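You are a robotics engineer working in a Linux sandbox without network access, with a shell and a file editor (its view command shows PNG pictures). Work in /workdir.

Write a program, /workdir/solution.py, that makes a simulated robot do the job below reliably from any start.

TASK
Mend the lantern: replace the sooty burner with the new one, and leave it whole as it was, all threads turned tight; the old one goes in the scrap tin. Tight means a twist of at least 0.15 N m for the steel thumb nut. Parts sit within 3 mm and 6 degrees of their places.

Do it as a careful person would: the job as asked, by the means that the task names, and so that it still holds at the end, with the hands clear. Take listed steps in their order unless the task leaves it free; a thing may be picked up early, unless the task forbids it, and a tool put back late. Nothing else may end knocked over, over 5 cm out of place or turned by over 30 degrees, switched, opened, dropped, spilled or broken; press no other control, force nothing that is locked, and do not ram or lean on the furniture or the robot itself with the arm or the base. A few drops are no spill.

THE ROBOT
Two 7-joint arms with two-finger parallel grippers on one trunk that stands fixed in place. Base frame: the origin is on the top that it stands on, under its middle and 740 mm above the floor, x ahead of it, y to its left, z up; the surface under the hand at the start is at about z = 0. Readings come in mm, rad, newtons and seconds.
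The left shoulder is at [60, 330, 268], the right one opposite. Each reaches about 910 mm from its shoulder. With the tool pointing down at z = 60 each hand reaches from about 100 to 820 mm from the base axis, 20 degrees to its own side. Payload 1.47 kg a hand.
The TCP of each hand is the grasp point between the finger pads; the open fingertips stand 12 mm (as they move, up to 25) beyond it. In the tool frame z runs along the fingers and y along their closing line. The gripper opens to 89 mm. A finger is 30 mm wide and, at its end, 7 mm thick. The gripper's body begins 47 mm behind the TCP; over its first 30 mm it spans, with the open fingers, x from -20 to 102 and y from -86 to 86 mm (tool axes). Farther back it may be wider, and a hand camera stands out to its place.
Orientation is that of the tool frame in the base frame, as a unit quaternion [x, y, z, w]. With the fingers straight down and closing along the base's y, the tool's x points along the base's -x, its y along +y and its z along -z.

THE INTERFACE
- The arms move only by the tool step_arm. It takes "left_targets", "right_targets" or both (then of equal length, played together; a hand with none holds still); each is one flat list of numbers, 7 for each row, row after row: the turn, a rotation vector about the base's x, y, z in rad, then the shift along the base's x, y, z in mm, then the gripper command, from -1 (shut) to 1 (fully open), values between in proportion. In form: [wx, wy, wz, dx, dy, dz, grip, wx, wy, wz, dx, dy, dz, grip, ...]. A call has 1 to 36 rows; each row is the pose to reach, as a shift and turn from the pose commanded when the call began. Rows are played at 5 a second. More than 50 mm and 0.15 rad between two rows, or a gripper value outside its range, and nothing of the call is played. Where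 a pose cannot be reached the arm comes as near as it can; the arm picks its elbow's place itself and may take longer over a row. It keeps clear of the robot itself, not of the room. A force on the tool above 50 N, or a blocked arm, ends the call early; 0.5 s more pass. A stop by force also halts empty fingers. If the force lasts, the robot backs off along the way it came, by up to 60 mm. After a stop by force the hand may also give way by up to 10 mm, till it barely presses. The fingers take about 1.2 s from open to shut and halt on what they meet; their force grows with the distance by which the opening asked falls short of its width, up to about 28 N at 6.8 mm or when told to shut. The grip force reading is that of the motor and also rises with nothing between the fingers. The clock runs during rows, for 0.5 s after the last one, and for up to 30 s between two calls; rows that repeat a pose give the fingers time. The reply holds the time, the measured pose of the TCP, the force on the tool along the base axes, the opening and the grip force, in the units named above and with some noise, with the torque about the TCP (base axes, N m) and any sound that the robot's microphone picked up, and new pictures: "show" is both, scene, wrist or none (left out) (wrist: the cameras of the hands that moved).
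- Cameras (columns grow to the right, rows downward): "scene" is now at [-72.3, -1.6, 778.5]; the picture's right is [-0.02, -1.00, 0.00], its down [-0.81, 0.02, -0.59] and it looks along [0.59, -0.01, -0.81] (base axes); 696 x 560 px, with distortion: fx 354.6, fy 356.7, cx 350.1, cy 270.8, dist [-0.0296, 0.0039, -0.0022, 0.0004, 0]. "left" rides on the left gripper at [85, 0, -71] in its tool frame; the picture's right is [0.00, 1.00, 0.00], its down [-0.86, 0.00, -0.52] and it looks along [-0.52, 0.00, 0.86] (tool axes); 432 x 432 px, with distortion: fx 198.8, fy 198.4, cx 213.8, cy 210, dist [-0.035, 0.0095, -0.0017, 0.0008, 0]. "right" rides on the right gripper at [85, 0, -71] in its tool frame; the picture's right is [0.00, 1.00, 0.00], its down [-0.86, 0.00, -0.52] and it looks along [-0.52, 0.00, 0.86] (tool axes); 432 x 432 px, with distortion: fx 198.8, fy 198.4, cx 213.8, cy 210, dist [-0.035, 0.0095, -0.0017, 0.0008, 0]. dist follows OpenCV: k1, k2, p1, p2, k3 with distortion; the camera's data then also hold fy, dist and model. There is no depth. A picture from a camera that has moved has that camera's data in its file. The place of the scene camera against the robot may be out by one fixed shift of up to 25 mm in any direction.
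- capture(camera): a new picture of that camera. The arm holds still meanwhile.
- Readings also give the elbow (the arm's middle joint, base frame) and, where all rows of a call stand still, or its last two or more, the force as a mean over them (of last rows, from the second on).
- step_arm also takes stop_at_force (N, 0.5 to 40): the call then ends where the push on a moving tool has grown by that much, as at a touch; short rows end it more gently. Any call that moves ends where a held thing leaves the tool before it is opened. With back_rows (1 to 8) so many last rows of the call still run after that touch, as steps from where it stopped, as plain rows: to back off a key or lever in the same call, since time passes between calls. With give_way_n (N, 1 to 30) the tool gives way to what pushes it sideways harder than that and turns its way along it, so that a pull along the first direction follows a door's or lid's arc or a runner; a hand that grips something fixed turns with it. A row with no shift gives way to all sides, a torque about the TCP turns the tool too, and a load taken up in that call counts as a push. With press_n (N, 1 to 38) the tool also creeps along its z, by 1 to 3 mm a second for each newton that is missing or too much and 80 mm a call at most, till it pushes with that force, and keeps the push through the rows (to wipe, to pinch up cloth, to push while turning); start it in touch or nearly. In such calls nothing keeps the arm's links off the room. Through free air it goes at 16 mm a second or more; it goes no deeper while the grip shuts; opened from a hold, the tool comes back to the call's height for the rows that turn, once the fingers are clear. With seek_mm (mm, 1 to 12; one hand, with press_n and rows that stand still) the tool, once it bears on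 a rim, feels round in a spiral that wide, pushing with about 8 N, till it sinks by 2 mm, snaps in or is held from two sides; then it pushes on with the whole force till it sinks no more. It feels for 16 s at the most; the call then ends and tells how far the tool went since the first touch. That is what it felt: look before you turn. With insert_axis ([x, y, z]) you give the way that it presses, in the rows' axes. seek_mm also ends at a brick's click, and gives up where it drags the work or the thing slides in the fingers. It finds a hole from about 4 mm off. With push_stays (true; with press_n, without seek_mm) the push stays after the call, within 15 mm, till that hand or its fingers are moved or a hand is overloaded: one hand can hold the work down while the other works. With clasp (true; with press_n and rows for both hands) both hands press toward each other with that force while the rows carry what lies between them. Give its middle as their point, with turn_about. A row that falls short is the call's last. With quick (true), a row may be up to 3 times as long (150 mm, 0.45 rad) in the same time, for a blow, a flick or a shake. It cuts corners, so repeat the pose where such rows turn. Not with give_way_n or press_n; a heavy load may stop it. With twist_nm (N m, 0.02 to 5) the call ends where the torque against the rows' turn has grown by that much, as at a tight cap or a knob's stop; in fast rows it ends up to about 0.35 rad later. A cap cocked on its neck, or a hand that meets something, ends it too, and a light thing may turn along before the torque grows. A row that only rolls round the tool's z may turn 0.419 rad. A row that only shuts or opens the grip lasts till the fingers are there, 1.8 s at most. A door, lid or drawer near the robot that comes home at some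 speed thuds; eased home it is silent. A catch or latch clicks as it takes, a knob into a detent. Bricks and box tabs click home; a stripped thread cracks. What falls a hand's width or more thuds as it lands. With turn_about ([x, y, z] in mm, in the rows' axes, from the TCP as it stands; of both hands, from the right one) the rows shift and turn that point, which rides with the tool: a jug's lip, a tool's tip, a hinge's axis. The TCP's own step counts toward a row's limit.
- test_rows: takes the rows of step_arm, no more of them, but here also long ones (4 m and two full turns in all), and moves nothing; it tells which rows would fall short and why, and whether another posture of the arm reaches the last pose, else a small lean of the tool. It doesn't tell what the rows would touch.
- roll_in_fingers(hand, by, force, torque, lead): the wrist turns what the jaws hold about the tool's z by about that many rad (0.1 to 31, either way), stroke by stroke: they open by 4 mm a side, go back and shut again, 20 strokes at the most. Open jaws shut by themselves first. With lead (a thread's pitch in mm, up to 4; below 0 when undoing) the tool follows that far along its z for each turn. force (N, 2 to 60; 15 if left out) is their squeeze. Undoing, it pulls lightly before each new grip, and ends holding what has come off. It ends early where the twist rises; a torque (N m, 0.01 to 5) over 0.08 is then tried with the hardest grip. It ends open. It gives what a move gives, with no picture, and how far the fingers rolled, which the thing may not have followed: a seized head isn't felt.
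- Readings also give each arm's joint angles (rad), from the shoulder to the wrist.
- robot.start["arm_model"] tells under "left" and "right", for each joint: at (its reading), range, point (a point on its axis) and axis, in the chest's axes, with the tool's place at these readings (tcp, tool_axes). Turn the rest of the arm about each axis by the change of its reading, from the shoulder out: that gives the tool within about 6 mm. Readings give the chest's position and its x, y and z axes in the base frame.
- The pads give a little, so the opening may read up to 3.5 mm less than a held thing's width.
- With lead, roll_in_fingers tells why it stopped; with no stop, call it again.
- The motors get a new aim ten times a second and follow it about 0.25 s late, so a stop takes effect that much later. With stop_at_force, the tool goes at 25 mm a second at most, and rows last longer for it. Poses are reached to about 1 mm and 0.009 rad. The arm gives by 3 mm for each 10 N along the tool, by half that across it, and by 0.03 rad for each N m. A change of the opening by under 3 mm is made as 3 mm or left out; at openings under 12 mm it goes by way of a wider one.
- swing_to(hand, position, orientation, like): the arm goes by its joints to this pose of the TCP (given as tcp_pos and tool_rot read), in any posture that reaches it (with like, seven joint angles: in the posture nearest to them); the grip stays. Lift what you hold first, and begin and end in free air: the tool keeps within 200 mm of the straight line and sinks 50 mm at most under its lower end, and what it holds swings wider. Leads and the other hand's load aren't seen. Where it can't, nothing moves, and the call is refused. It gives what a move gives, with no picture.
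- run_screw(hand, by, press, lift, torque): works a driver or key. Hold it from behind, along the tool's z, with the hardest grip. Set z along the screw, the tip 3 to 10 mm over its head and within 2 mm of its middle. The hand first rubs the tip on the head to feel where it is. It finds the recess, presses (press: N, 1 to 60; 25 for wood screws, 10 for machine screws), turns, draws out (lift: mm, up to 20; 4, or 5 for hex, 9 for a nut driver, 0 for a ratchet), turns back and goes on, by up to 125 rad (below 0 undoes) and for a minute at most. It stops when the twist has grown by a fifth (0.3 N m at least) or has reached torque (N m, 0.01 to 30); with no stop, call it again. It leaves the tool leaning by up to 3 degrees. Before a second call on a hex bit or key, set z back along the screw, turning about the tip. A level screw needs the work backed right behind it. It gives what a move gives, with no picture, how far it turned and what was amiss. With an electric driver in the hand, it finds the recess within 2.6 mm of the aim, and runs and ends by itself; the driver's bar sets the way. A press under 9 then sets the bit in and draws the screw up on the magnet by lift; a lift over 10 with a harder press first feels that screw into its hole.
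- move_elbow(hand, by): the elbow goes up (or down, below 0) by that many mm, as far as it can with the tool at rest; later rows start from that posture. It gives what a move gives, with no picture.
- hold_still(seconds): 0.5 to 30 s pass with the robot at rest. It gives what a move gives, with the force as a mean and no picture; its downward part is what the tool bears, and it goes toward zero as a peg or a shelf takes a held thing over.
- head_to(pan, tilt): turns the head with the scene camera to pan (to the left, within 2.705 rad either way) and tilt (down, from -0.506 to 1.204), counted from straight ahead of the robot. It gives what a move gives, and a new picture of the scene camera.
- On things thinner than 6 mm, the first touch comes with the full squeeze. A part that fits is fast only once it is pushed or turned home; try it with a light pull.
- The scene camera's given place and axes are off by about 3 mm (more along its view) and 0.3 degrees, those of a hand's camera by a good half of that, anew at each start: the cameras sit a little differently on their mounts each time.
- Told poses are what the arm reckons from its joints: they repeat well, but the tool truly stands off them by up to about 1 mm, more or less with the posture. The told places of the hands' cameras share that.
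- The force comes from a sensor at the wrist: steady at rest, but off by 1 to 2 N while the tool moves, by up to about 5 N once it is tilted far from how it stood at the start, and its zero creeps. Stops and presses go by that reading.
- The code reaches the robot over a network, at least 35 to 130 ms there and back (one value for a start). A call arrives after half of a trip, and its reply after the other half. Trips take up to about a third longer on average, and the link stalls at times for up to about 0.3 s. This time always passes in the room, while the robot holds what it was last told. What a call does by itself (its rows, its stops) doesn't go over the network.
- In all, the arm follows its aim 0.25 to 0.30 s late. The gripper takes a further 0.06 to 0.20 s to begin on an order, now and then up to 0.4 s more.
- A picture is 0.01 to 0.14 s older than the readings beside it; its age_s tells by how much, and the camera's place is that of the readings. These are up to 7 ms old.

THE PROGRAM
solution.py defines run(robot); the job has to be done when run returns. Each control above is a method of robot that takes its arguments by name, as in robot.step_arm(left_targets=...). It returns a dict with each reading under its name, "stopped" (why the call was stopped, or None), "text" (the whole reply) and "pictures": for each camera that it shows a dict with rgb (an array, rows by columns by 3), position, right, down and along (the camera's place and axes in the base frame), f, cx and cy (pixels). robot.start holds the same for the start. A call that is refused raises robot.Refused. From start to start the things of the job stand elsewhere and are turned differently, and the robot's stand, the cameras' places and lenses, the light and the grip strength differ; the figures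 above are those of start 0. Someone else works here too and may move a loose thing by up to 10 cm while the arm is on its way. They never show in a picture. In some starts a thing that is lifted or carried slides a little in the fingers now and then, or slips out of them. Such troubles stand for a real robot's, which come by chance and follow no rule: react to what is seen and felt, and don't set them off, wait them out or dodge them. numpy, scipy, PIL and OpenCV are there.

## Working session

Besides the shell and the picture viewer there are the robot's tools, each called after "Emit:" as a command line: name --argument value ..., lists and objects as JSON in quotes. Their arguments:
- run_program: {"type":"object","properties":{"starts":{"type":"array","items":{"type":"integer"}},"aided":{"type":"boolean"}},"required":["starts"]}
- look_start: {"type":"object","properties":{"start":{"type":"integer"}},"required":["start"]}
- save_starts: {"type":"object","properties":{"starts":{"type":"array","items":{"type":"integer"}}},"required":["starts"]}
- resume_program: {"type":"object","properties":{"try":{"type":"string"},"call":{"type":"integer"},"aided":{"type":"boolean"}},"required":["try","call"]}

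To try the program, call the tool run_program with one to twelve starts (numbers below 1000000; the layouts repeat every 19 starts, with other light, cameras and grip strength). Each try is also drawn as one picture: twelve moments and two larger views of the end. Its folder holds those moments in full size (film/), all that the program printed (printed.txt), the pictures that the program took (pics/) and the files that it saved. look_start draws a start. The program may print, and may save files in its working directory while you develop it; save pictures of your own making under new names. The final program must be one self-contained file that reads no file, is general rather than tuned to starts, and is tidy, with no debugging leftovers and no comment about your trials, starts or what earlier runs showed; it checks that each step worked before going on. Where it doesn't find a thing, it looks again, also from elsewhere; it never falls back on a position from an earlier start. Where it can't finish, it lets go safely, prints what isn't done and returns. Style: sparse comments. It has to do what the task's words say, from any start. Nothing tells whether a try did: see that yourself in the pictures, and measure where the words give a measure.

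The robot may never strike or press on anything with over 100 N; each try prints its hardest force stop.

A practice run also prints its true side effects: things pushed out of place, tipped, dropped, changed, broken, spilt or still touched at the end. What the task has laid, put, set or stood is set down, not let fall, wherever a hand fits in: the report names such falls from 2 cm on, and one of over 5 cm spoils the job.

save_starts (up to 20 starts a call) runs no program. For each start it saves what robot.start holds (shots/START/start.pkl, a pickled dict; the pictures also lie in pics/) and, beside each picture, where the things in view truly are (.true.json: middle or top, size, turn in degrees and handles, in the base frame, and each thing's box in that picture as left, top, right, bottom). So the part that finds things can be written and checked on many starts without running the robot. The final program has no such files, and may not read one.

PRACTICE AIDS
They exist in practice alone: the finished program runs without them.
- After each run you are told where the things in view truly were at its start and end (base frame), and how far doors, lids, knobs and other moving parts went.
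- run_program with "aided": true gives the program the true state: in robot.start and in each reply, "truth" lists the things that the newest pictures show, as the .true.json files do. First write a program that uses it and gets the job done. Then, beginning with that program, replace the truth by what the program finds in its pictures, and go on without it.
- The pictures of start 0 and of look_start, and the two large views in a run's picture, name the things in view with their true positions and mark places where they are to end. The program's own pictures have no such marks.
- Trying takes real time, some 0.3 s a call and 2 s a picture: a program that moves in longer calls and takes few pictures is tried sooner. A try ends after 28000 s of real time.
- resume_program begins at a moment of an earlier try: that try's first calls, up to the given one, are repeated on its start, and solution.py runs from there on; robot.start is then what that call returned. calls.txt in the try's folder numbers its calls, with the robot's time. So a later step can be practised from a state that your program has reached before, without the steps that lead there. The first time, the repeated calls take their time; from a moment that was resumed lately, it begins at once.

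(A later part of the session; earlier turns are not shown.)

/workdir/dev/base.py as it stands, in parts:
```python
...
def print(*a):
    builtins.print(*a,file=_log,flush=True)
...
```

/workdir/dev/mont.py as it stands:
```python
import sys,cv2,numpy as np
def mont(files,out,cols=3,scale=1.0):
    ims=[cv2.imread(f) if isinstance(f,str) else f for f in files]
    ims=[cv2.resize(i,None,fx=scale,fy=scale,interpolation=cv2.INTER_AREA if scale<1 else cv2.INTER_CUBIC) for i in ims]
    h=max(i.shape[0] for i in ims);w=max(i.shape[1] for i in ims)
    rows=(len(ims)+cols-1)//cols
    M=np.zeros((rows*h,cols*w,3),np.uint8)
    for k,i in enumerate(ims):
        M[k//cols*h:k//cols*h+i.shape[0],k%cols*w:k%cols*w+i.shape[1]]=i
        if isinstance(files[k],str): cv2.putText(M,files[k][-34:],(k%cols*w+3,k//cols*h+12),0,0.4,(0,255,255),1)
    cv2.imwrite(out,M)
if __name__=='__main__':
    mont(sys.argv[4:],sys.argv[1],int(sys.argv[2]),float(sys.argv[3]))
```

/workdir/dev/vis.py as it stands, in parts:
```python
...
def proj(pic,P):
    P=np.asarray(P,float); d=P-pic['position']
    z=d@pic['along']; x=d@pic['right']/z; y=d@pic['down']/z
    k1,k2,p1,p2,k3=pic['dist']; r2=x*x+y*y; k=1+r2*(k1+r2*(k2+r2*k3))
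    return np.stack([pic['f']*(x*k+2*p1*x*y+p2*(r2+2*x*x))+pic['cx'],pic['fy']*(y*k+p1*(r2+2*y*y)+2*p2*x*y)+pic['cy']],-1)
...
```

View /workdir/dev/a.png

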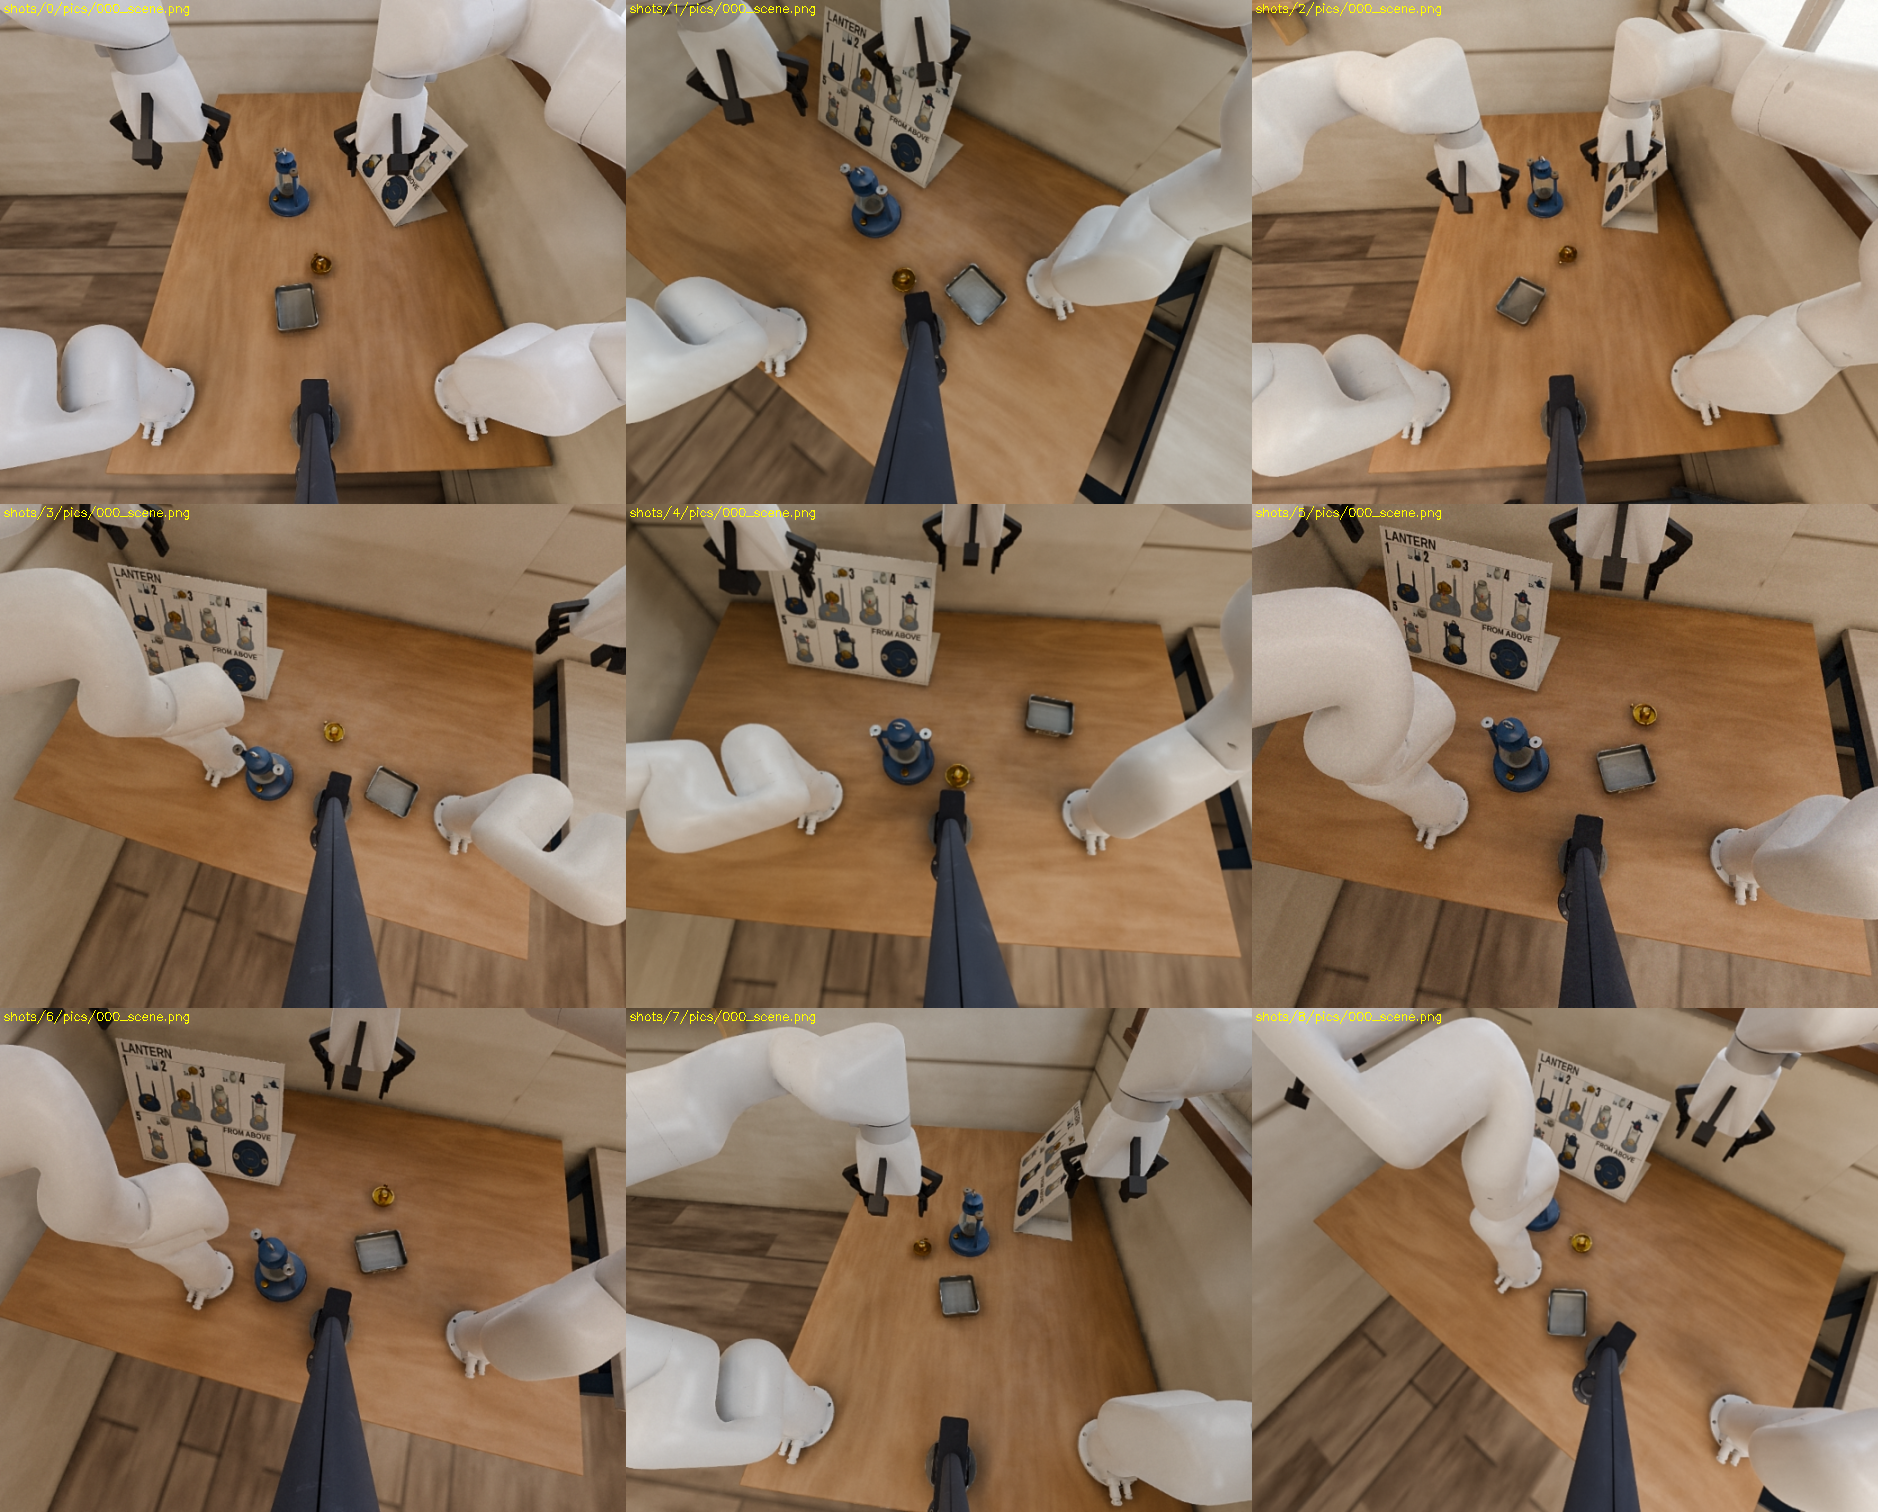

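View /workdir/dev/b.png

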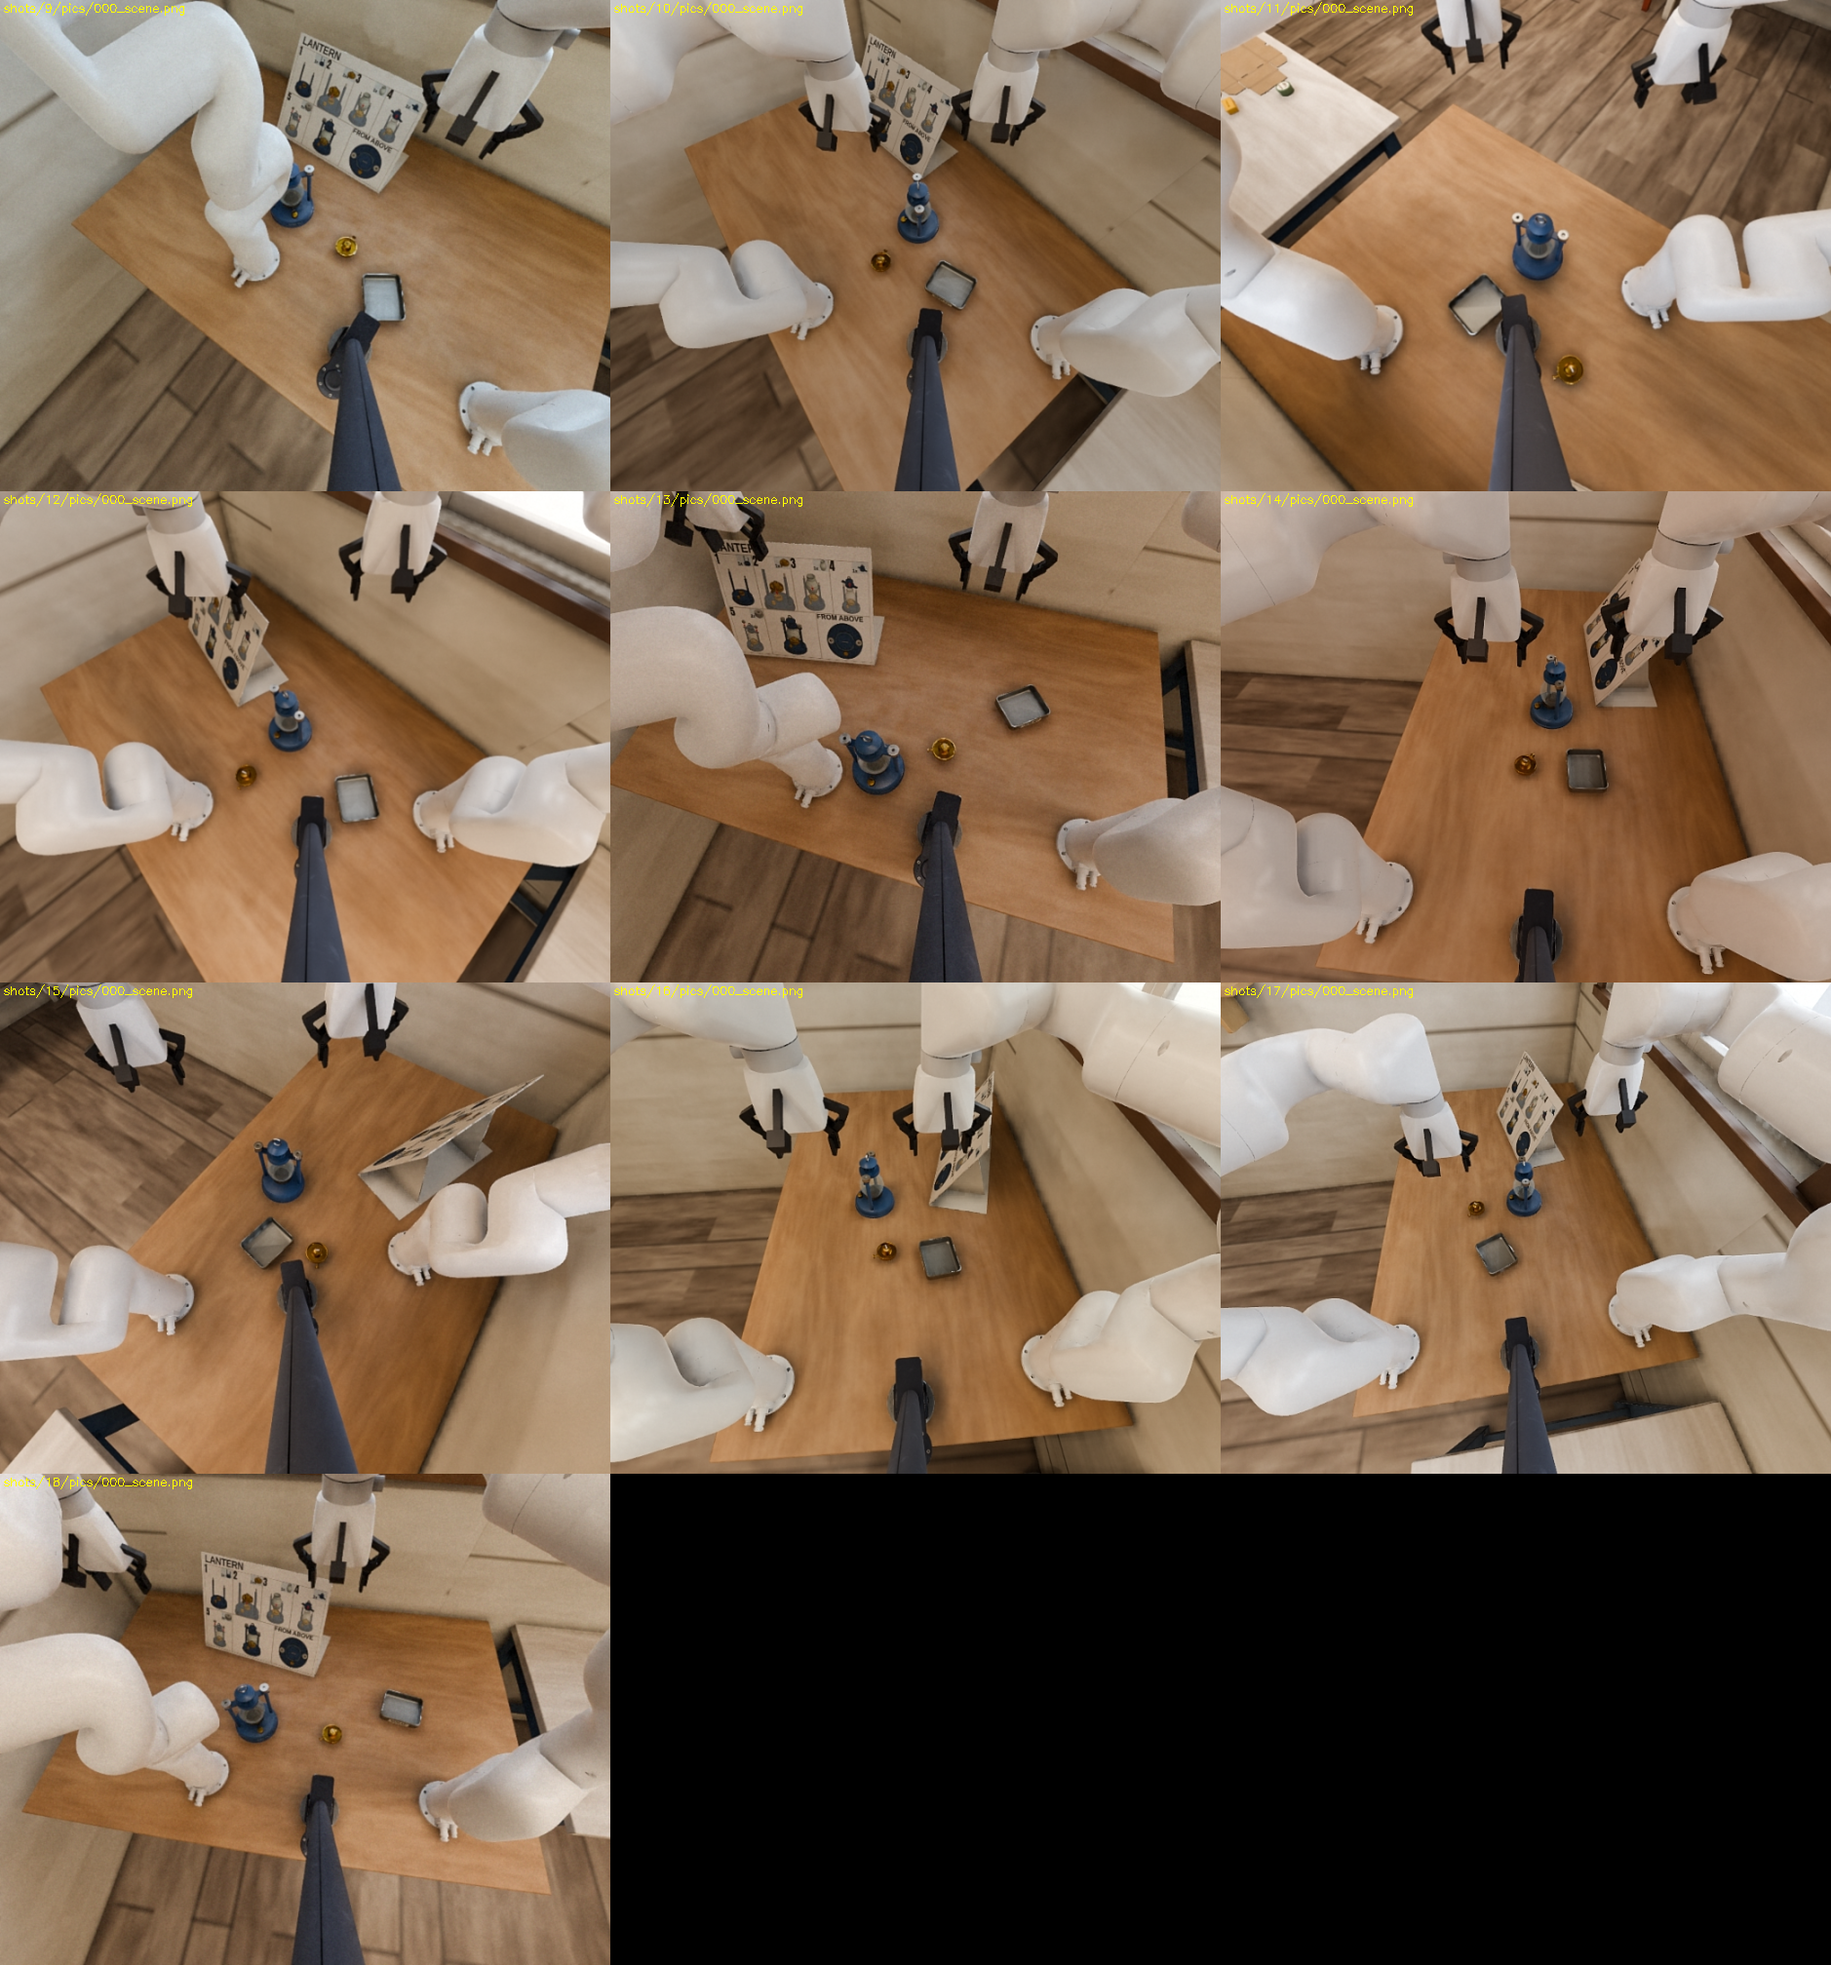

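```bash
cd /workdir && ls runs/015_start17 runs/015_start17/film runs/004_start1 runs/004_start1/pics | head -80; python - <<'E'
import pickle,numpy as np
np.set_printoptions(suppress=True,precision=3,linewidth=150)
s=pickle.load(open('shots/0/start.pkl','rb'))
print(s.keys())
print(s['arm_model'])
for i in range(19):
    s=pickle.load(open(f'shots/{i}/start.pkl','rb'))
    print(i,s['head pan, tilt'],np.round(s['pictures']['scene']['position']),s['left_tcp_pos'],s['right_tcp_pos'],s['left_elbow'],s['right_elbow'])
E
```

```text
runs/004_start1:
calls.txt
film
film.png
pics
printed.txt
shots.pkl
solution.py

runs/004_start1/pics:
000_left.json
000_left.png
000_right.json
000_right.png
000_scene.json
000_scene.png
006_right.json
006_right.png
009_right.json
009_right.png
011_right.json
011_right.png
014_right.json
014_right.png
016_right.json
016_right.png
021_right.json
021_right.png
024_right.json
024_right.png
028_right.json
028_right.png

runs/015_start17:
calls.txt
film
film.png
log.txt
pics
printed.txt
shots.pkl
solution.py

runs/015_start17/film:
00_0s.png
01_0s.png
02_7s.png
03_7s.png
04_12s.png
05_12s.png
06_18s.png
07_18s.png
08_25s.png
09_25s.png
10_27s.png
11_27s.png
dict_keys(['stopped', 'text', 't', 'left_tcp_pos', 'left_tool_rot', 'left_contact_force', 'left_torque', 'left_gripper_width', 'left_gripper_force', 'left_joint angles', 'left_elbow', 'right_tcp_pos', 'right_tool_rot', 'right_contact_force', 'right_torque', 'right_gripper_width', 'right_gripper_force', 'right_joint angles', 'right_elbow', 'chest position', 'chest axes', 'head pan, tilt', 'pictures', 'arm_model'])
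{'left': {'at': [1.16518, -0.60161, -0.44157, 1.91061, -0.24958, 1.78093, -2.40122], 'range': [[-3.05433, 3.05433], [-2.02458, 2.05949], [-3.05433, 3.05433], [-0.05236, 3.15905], [-3.05433, 3.05433], [-1.65806, 3.10669], [-3.05433, 3.05433]], 'point': [[60.0, 330.0, 0.0], [60.0, 330.0, 0.0], [-5.4, 482.4, 241.6], [30.6, 455.3, 268.5], [279.3, 253.9, 413.1], [279.3, 253.9, 413.1], [335.3, 202.6, 316.0]], 'axis': [[0.0, 0.0, -1.0], [0.9189, 0.3945, 0.0], [0.2233, -0.5201, -0.8244], [0.6917, 0.6804, -0.2419], [-0.7219, 0.6601, -0.2077], [0.6748, 0.738, -0.0002], [0.0008, -0.0004, 1.0]], 'slides': [False, False, False, False, False, False, False], 'tcp': [335.2, 202.7, 166.2], 'tool_axes': [[-1.0, 0.0004, 0.0008], [0.0004, 1.0, 0.0004], [-0.0008, 0.0004, -1.0]]}, 'right': {'at': [0.39444, -0.34016, 0.15219, 1.94342, 0.05079, 1.53397, -2.60455], 'range': [[-3.05433, 3.05433], [-2.02458, 2.05949], [-3.05433, 3.05433], [-0.05236, 3.15905], [-3.05433, 3.05433], [-1.65806, 3.10669], [-3.05433, 3.05433]], 'point': [[60.0, -330.0, 0.0], [60.0, -330.0, 0.0], [-30.2, -367.6, 276.3], [11.9, -341.4, 293.6], [306.5, -161.7, 358.5], [306.5, -161.7, 358.5], [371.9, -122.9, 261.6]], 'axis': [[0.0, 0.0, 1.0], [-0.3843, 0.9232, 0.0], [-0.308, -0.1282, 0.9427], [-0.5118, 0.8576, -0.0506], [0.8591, 0.5106, -0.0362], [-0.5109, 0.8596, 0.0002], [0.0004, 0.0004, -1.0]], 'slides': [False, False, False, False, False, False, False], 'tcp': [371.9, -122.8, 111.8], 'tool_axes': [[-1.0, 0.0008, -0.0004], [0.0008, 1.0, 0.0004], [0.0004, 0.0004, -1.0]]}}
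0 [-0.019, 0.944] [-72.  -2. 778.] [335.0, 202.4, 434.4] [371.8, -122.8, 379.5] [31.1, 454.9, 536.0] [11.9, -340.9, 562.0]
1 [-0.19, 1.169] [-93. -13. 761.] [349.3, 177.9, 366.7] [384.6, -73.1, 354.1] [4.0, 418.1, 546.9] [53.8, -341.1, 565.1]
2 [-0.059, 0.927] [-71.  -5. 780.] [363.0, 146.6, 341.4] [439.0, -146.6, 338.2] [17.1, 395.0, 555.0] [57.0, -335.3, 566.0]
3 [0.269, 1.237] [-101.   16.  756.] [363.9, 518.8, 363.7] [326.9, -330.2, 356.4] [7.1, 290.9, 558.1] [-36.0, -512.1, 482.9]
4 [0.072, 1.182] [-93.   5. 760.] [337.4, 317.3, 369.8] [462.9, -1.3, 331.8] [-32.9, 488.0, 502.1] [137.0, -276.0, 550.0]
5 [0.168, 1.131] [-90.  12. 764.] [376.3, 484.5, 416.2] [319.5, 23.4, 424.3] [46.0, 241.9, 552.1] [75.2, -306.0, 564.1]
6 [0.237, 1.192] [-96.  16. 759.] [354.0, 544.5, 414.8] [387.4, 54.7, 340.5] [21.1, 302.0, 561.9] [114.0, -271.1, 554.9]
7 [0.103, 0.88] [-68.  10. 784.] [364.4, 143.3, 370.9] [406.3, -221.6, 406.8] [47.0, 418.9, 552.1] [7.2, -335.2, 560.9]
8 [0.642, 1.133] [-103.   43.  764.] [68.4, 730.4, 327.4] [384.0, 77.0, 363.3] [55.1, 304.0, 563.9] [123.0, -254.1, 548.9]
9 [0.604, 1.124] [-101.   41.  764.] [69.5, 730.1, 418.3] [317.5, 43.5, 409.8] [57.0, 317.1, 565.2] [80.8, -296.9, 563.1]
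10 [0.141, 1.093] [-86.  11. 766.] [332.6, 206.9, 348.2] [384.9, -71.5, 353.2] [-19.8, 438.0, 534.1] [53.0, -338.0, 566.0]
11 [-0.145, 1.129] [-89. -10. 764.] [463.5, 5.5, 360.0] [356.5, -342.6, 328.5] [139.0, 276.1, 550.0] [35.9, -576.0, 434.0]
12 [0.042, 1.101] [-86.   3. 766.] [336.4, 200.1, 400.3] [375.0, -112.6, 419.1] [18.0, 455.9, 534.1] [51.1, -365.9, 563.0]
13 [0.272, 1.138] [-92.  19. 763.] [346.9, 498.9, 378.8] [391.1, 20.6, 364.3] [-3.0, 267.0, 552.0] [101.0, -286.9, 560.0]
14 [0.07, 0.901] [-69.   6. 782.] [376.3, 108.2, 394.2] [363.2, -146.4, 428.3] [57.9, 378.0, 562.0] [4.1, -339.0, 560.0]
15 [-0.19, 1.178] [-94. -13. 760.] [416.6, 202.2, 355.7] [352.4, -170.7, 402.5] [110.0, 484.1, 518.0] [36.0, -434.1, 546.0]
16 [-0.07, 0.913] [-70.  -6. 781.] [359.2, 156.0, 428.5] [381.9, -85.2, 399.3] [26.9, 389.9, 558.0] [54.0, -344.1, 564.9]
17 [-0.143, 0.977] [-76. -12. 776.] [373.3, 118.9, 341.2] [392.8, -244.5, 395.1] [24.8, 364.0, 562.0] [-12.9, -338.9, 557.0]
18 [0.131, 1.096] [-86.  10. 766.] [365.9, 484.9, 371.3] [391.0, 20.0, 399.7] [11.0, 257.0, 551.9] [106.0, -282.9, 558.0]
```

View /workdir/runs/015_start17/film.png

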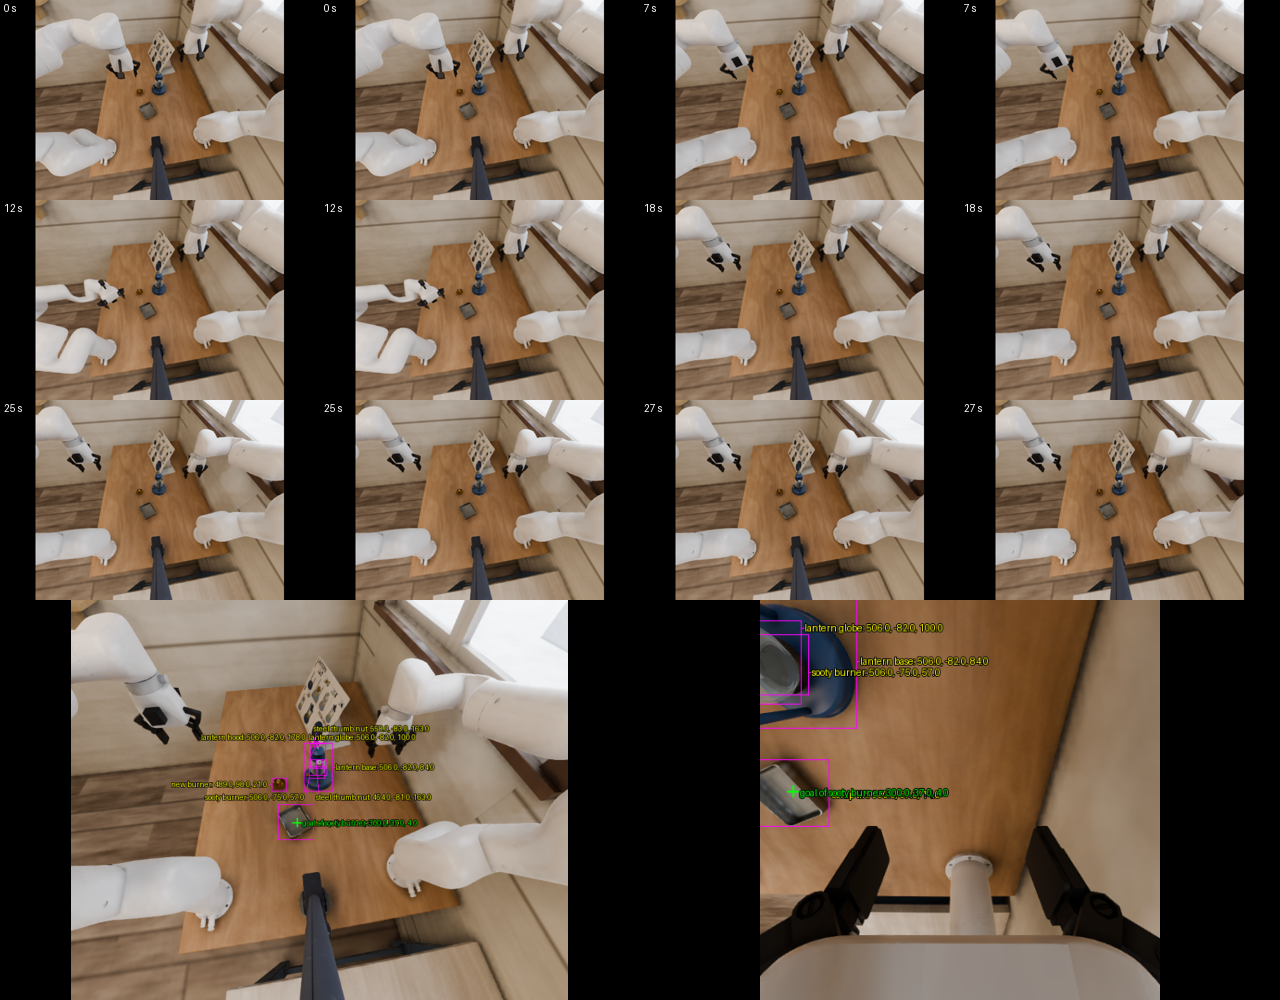

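```bash
cd /workdir && cat dev/e14.py && ls runs/015_start17/pics && python dev/mont.py dev/a.png 3 1 runs/015_start17/pics/*.png
```

```text
def run(robot):
    b=Bot(robot)
    try:
        h='left'
        p,R=look_pose([330,250,330],[-40,0,250],(0,0,1))
        b.move(h,[400,250,350],down(-1.5)); b.move(h,R=down(0.5)); b.move(h,p,R,hold=2); b.show(h); b.extra()
        b.snap(h,'mast')
        p,R=look_pose([330,250,330],[100,-330,250],(0,0,1))
        b.move(h,p,R,hold=2); b.show(h); b.extra()
        b.snap(h,'arm'); b.shots[-1]['q']=b.last['right_joint angles']
        b.move(h,[450,330,350],down(0)); 
        h='right'
        b.move(h,[350,0,300],down(1.0)); b.show(h)
        for P in ([28,136,186],[48,238,186],[38,187,217],[38,187,84],[71,108,186],[128,25,48],[100,-71,48],[-88,-97,48],[66,-136,52],[60,0,200],[80,0,200],[100,0,200],[100,0,50]):
            r=robot.test_rows(right_targets=[0,0,0.5,*(np.array([200,P[1],300])-b.p[h]),-0.3,0,0,0.5,*(np.array([P[0],P[1],300])-b.p[h]),-0.3,0,0,0.5,*(np.array(P)-b.p[h]),-0.3])
            print(P,r['text'])
        print(r)
        t=b.last['t']
        b.swing(h,[400,-300,250],down(0),like=[0.1,0,0,2,0,1,0]); b.show(h); b.extra(); print(t)
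        b.swing(h,[400,-300,250],down(0),like=[0.1,0,0,2,0,1,0]); b.show(h); b.extra()
        b.swing(h,[400,-300,250],down(0),like=[0.6,-0.2,-0.5,2,0,1,0]); b.show(h); b.extra()
    finally:
        b.dump()
000_left.json
000_left.png
000_right.json
000_right.png
000_scene.json
000_scene.png
006_left.json
006_left.png
008_left.json
008_left.png
```

View /workdir/dev/a.png

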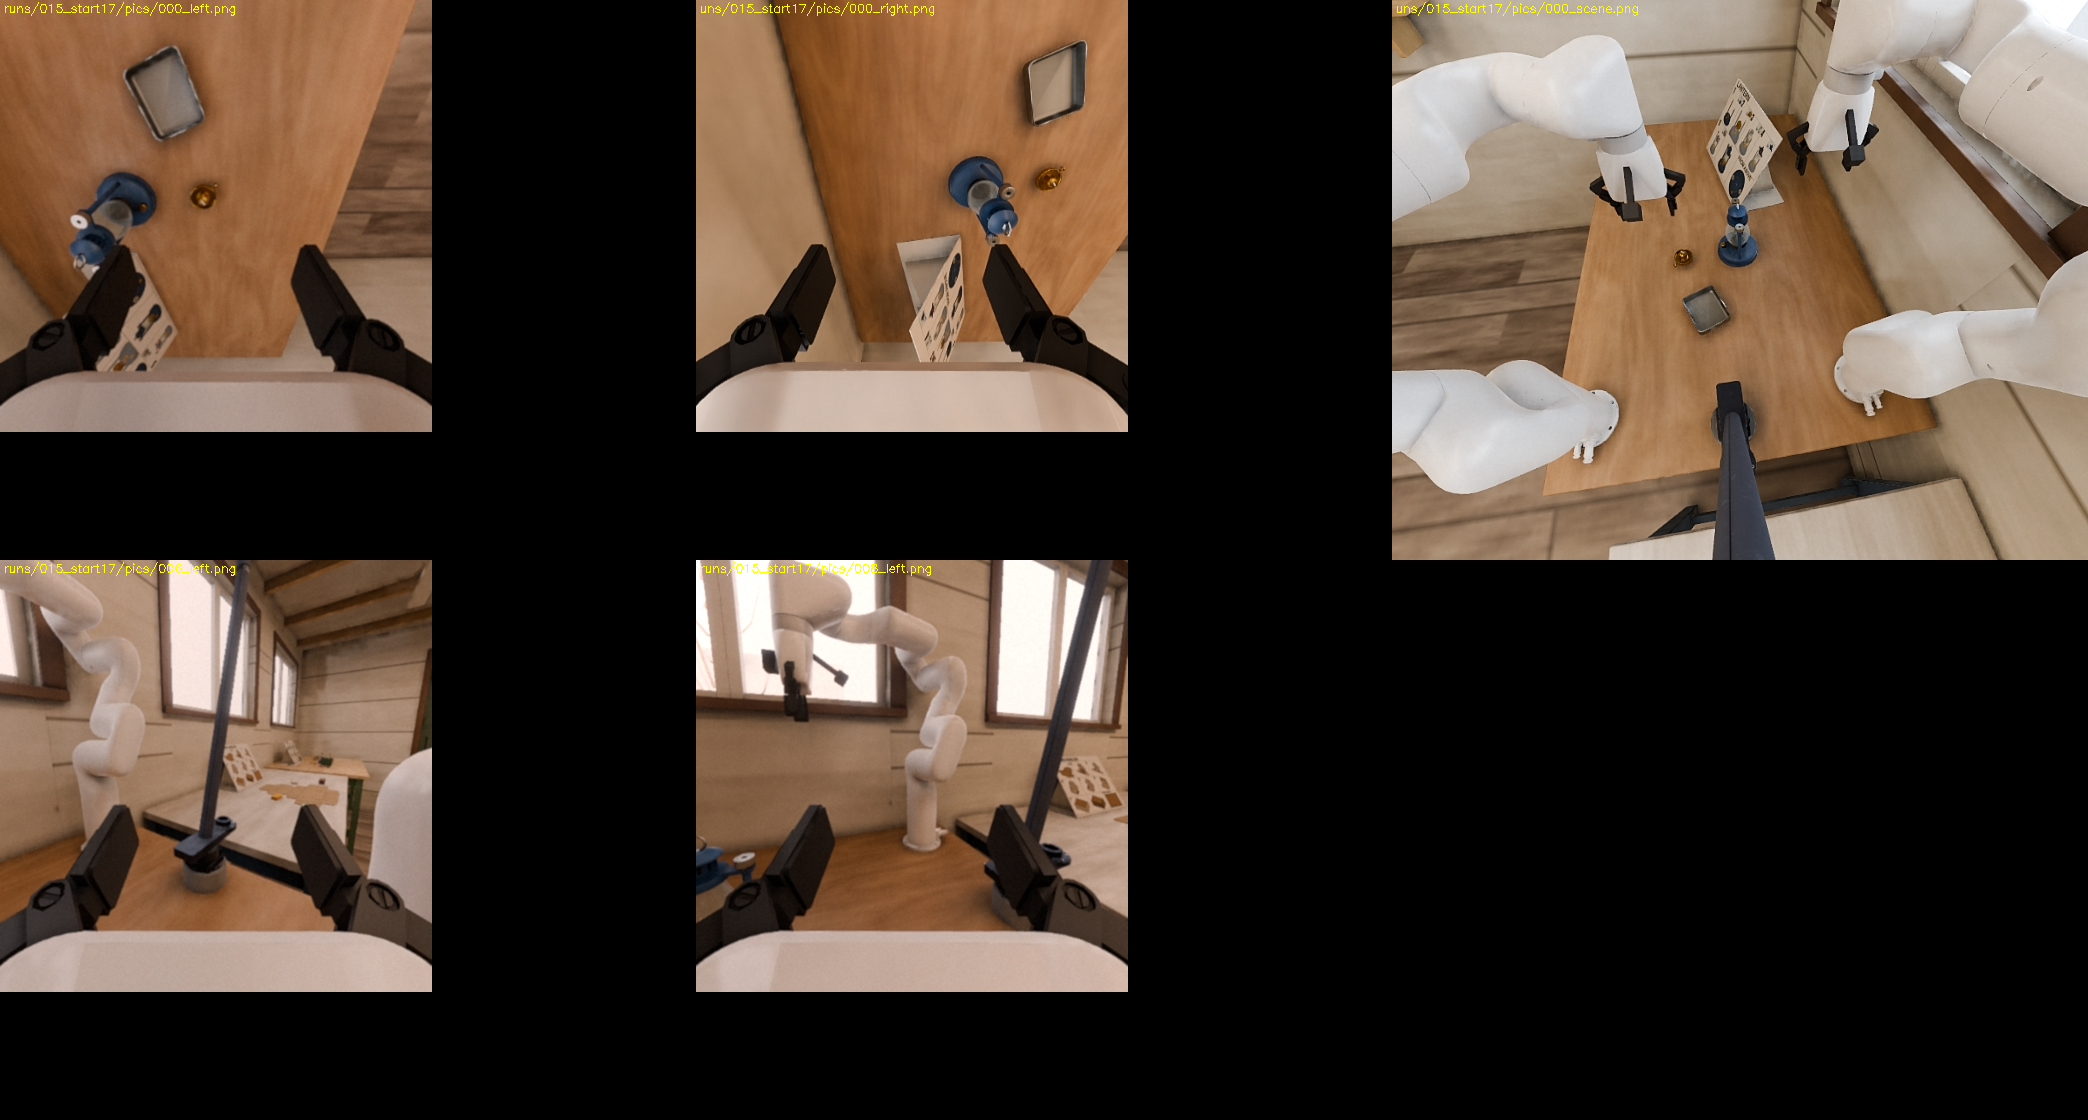

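```bash
cd /workdir && cat > dev/k0.py <<'E'
import numpy as np,cv2,pickle,sys
sys.path.insert(0,'dev')
from vis import proj
from mont import mont
from scipy.spatial.transform import Rotation as Rot
BASE={'left':np.array([60.,330,0]),'right':np.array([60.,-330,0])}
SIGN={'left':np.array([-1,1,-1,1,-1,1,-1.]),'right':np.ones(7)}
CH=[((0,0,268),0),((0,0,0),-90),((0,-293,0),90),((52.5,0,0),90),((77.5,-342.5,0),90),((0,0,0),90),((76,97,0),-90)]
def frames(h,q):
    p=BASE[h].copy();R=np.eye(3);out=[(p,R)]
    for (o,a),t in zip(CH,np.array(q)*SIGN[h]):
        p=p+R@o;R=R@Rot.from_euler('XZ',[np.radians(a),t]).as_matrix();out.append((p,R))
    out.append((p+R@[0,0,150],R));return out
CAPS=[(0,(0,0,40),(0,0,268),47),(0,(0,0,0),(0,0,1),63),(0,(-60,0,25),(-80,0,25),25),
(2,(0,0,0),(0,0,70),49),(2,(0,0,75),(0,-110,75),46),(2,(0,-120,70),(0,-130,0),48),(2,(0,-130,0),(0,-220,0),47),
(3,(0,0,-70),(52,0,0),48),(4,(0,0,0),(0,0,50),46),(4,(0,0,52),(60,-60,50),42),(4,(60,-60,50),(77,-100,0),42),(4,(77,-100,0),(77,-200,0),43),
(5,(0,0,-140),(0,30,-70),40),(5,(0,30,-70),(0,40,0),36),(6,(0,0,0),(76,0,0),42),(6,(76,-5,0),(76,97,0),41)]
def draw(im,pic,h,q,col):
    F=frames(h,q); m=np.zeros(im.shape[:2],np.uint8)
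    u=Rot.random(150,random_state=0).apply([0,0,1])
    for k,a,b,r in CAPS:
        p,R=F[k]
        for t in np.linspace(0,1,8):
            P=p+R@(np.array(a)*(1-t)+np.array(b)*t)+u*r
            if ((P-pic['position'])@pic['along']).min()<60: continue
            cv2.fillConvexPoly(m,cv2.convexHull(np.clip(proj(pic,P),-3000,3000).astype(np.int32)),255)
    c,_=cv2.findContours(m,cv2.RETR_LIST,cv2.CHAIN_APPROX_NONE); cv2.drawContours(im,c,-1,col,1)
if __name__=='__main__':
    ims=[]
    for i in (2,5,9,11,12,17):
        s=pickle.load(open(f'shots/{i}/start.pkl','rb')); pic=s['pictures']['scene']; im=pic['rgb'][:,:,::-1].copy()
        for h in BASE:
            F=frames(h,s[h+'_joint angles']); print(np.round(F[-1][0]-s[h+'_tcp_pos'],1),np.round(Rot.from_matrix(F[-1][1].T@Rot.from_quat(s[h+'_tool_rot']).as_matrix()).as_rotvec(),3))
            draw(im,pic,h,s[h+'_joint angles'],(0,0,255))
        ims.append(im)
    for pic in pickle.load(open('runs/015_start17/shots.pkl','rb')):
        im=pic['rgb'][:,:,::-1].copy(); draw(im,pic,'right',s['right_joint angles'],(0,0,255)); ims.append(cv2.resize(im[:320,:400],None,fx=1.74,fy=1.74))
    mont(ims,'dev/a.png',3,0.9)
E
python dev/k0.py
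```

```text
[ -8.2  64.9 495.8] [-0.645  0.892  0.106]
[ 40.5  17.5 338.8] [ 0.322  0.647 -0.007]
[ 33.5 -37.6 246.5] [ 0.373  0.449 -0.12 ]
[-0.7  0.  -2. ] [-0.002 -0.003  0.001]
[ -0.5  25.4 132.7] [0.311 0.01  0.002]
[ 0.2  0.2 -0.9] [-0.001 -0.001  0.   ]
[-31.9  23.6 -70.2] [ 0.111 -0.134 -0.005]
[  18.6 -359.3  299.1] [ 0.859  0.628 -0.804]
[ 11.8 108.7 366.5] [-0.617  0.664  0.215]
[ 26.    4.3 173. ] [ 0.255  0.313 -0.029]
[  2.5  11.8 450.2] [-0.564  0.799  0.024]
[-12.    7.  347.9] [0.177 0.78  0.023]
```

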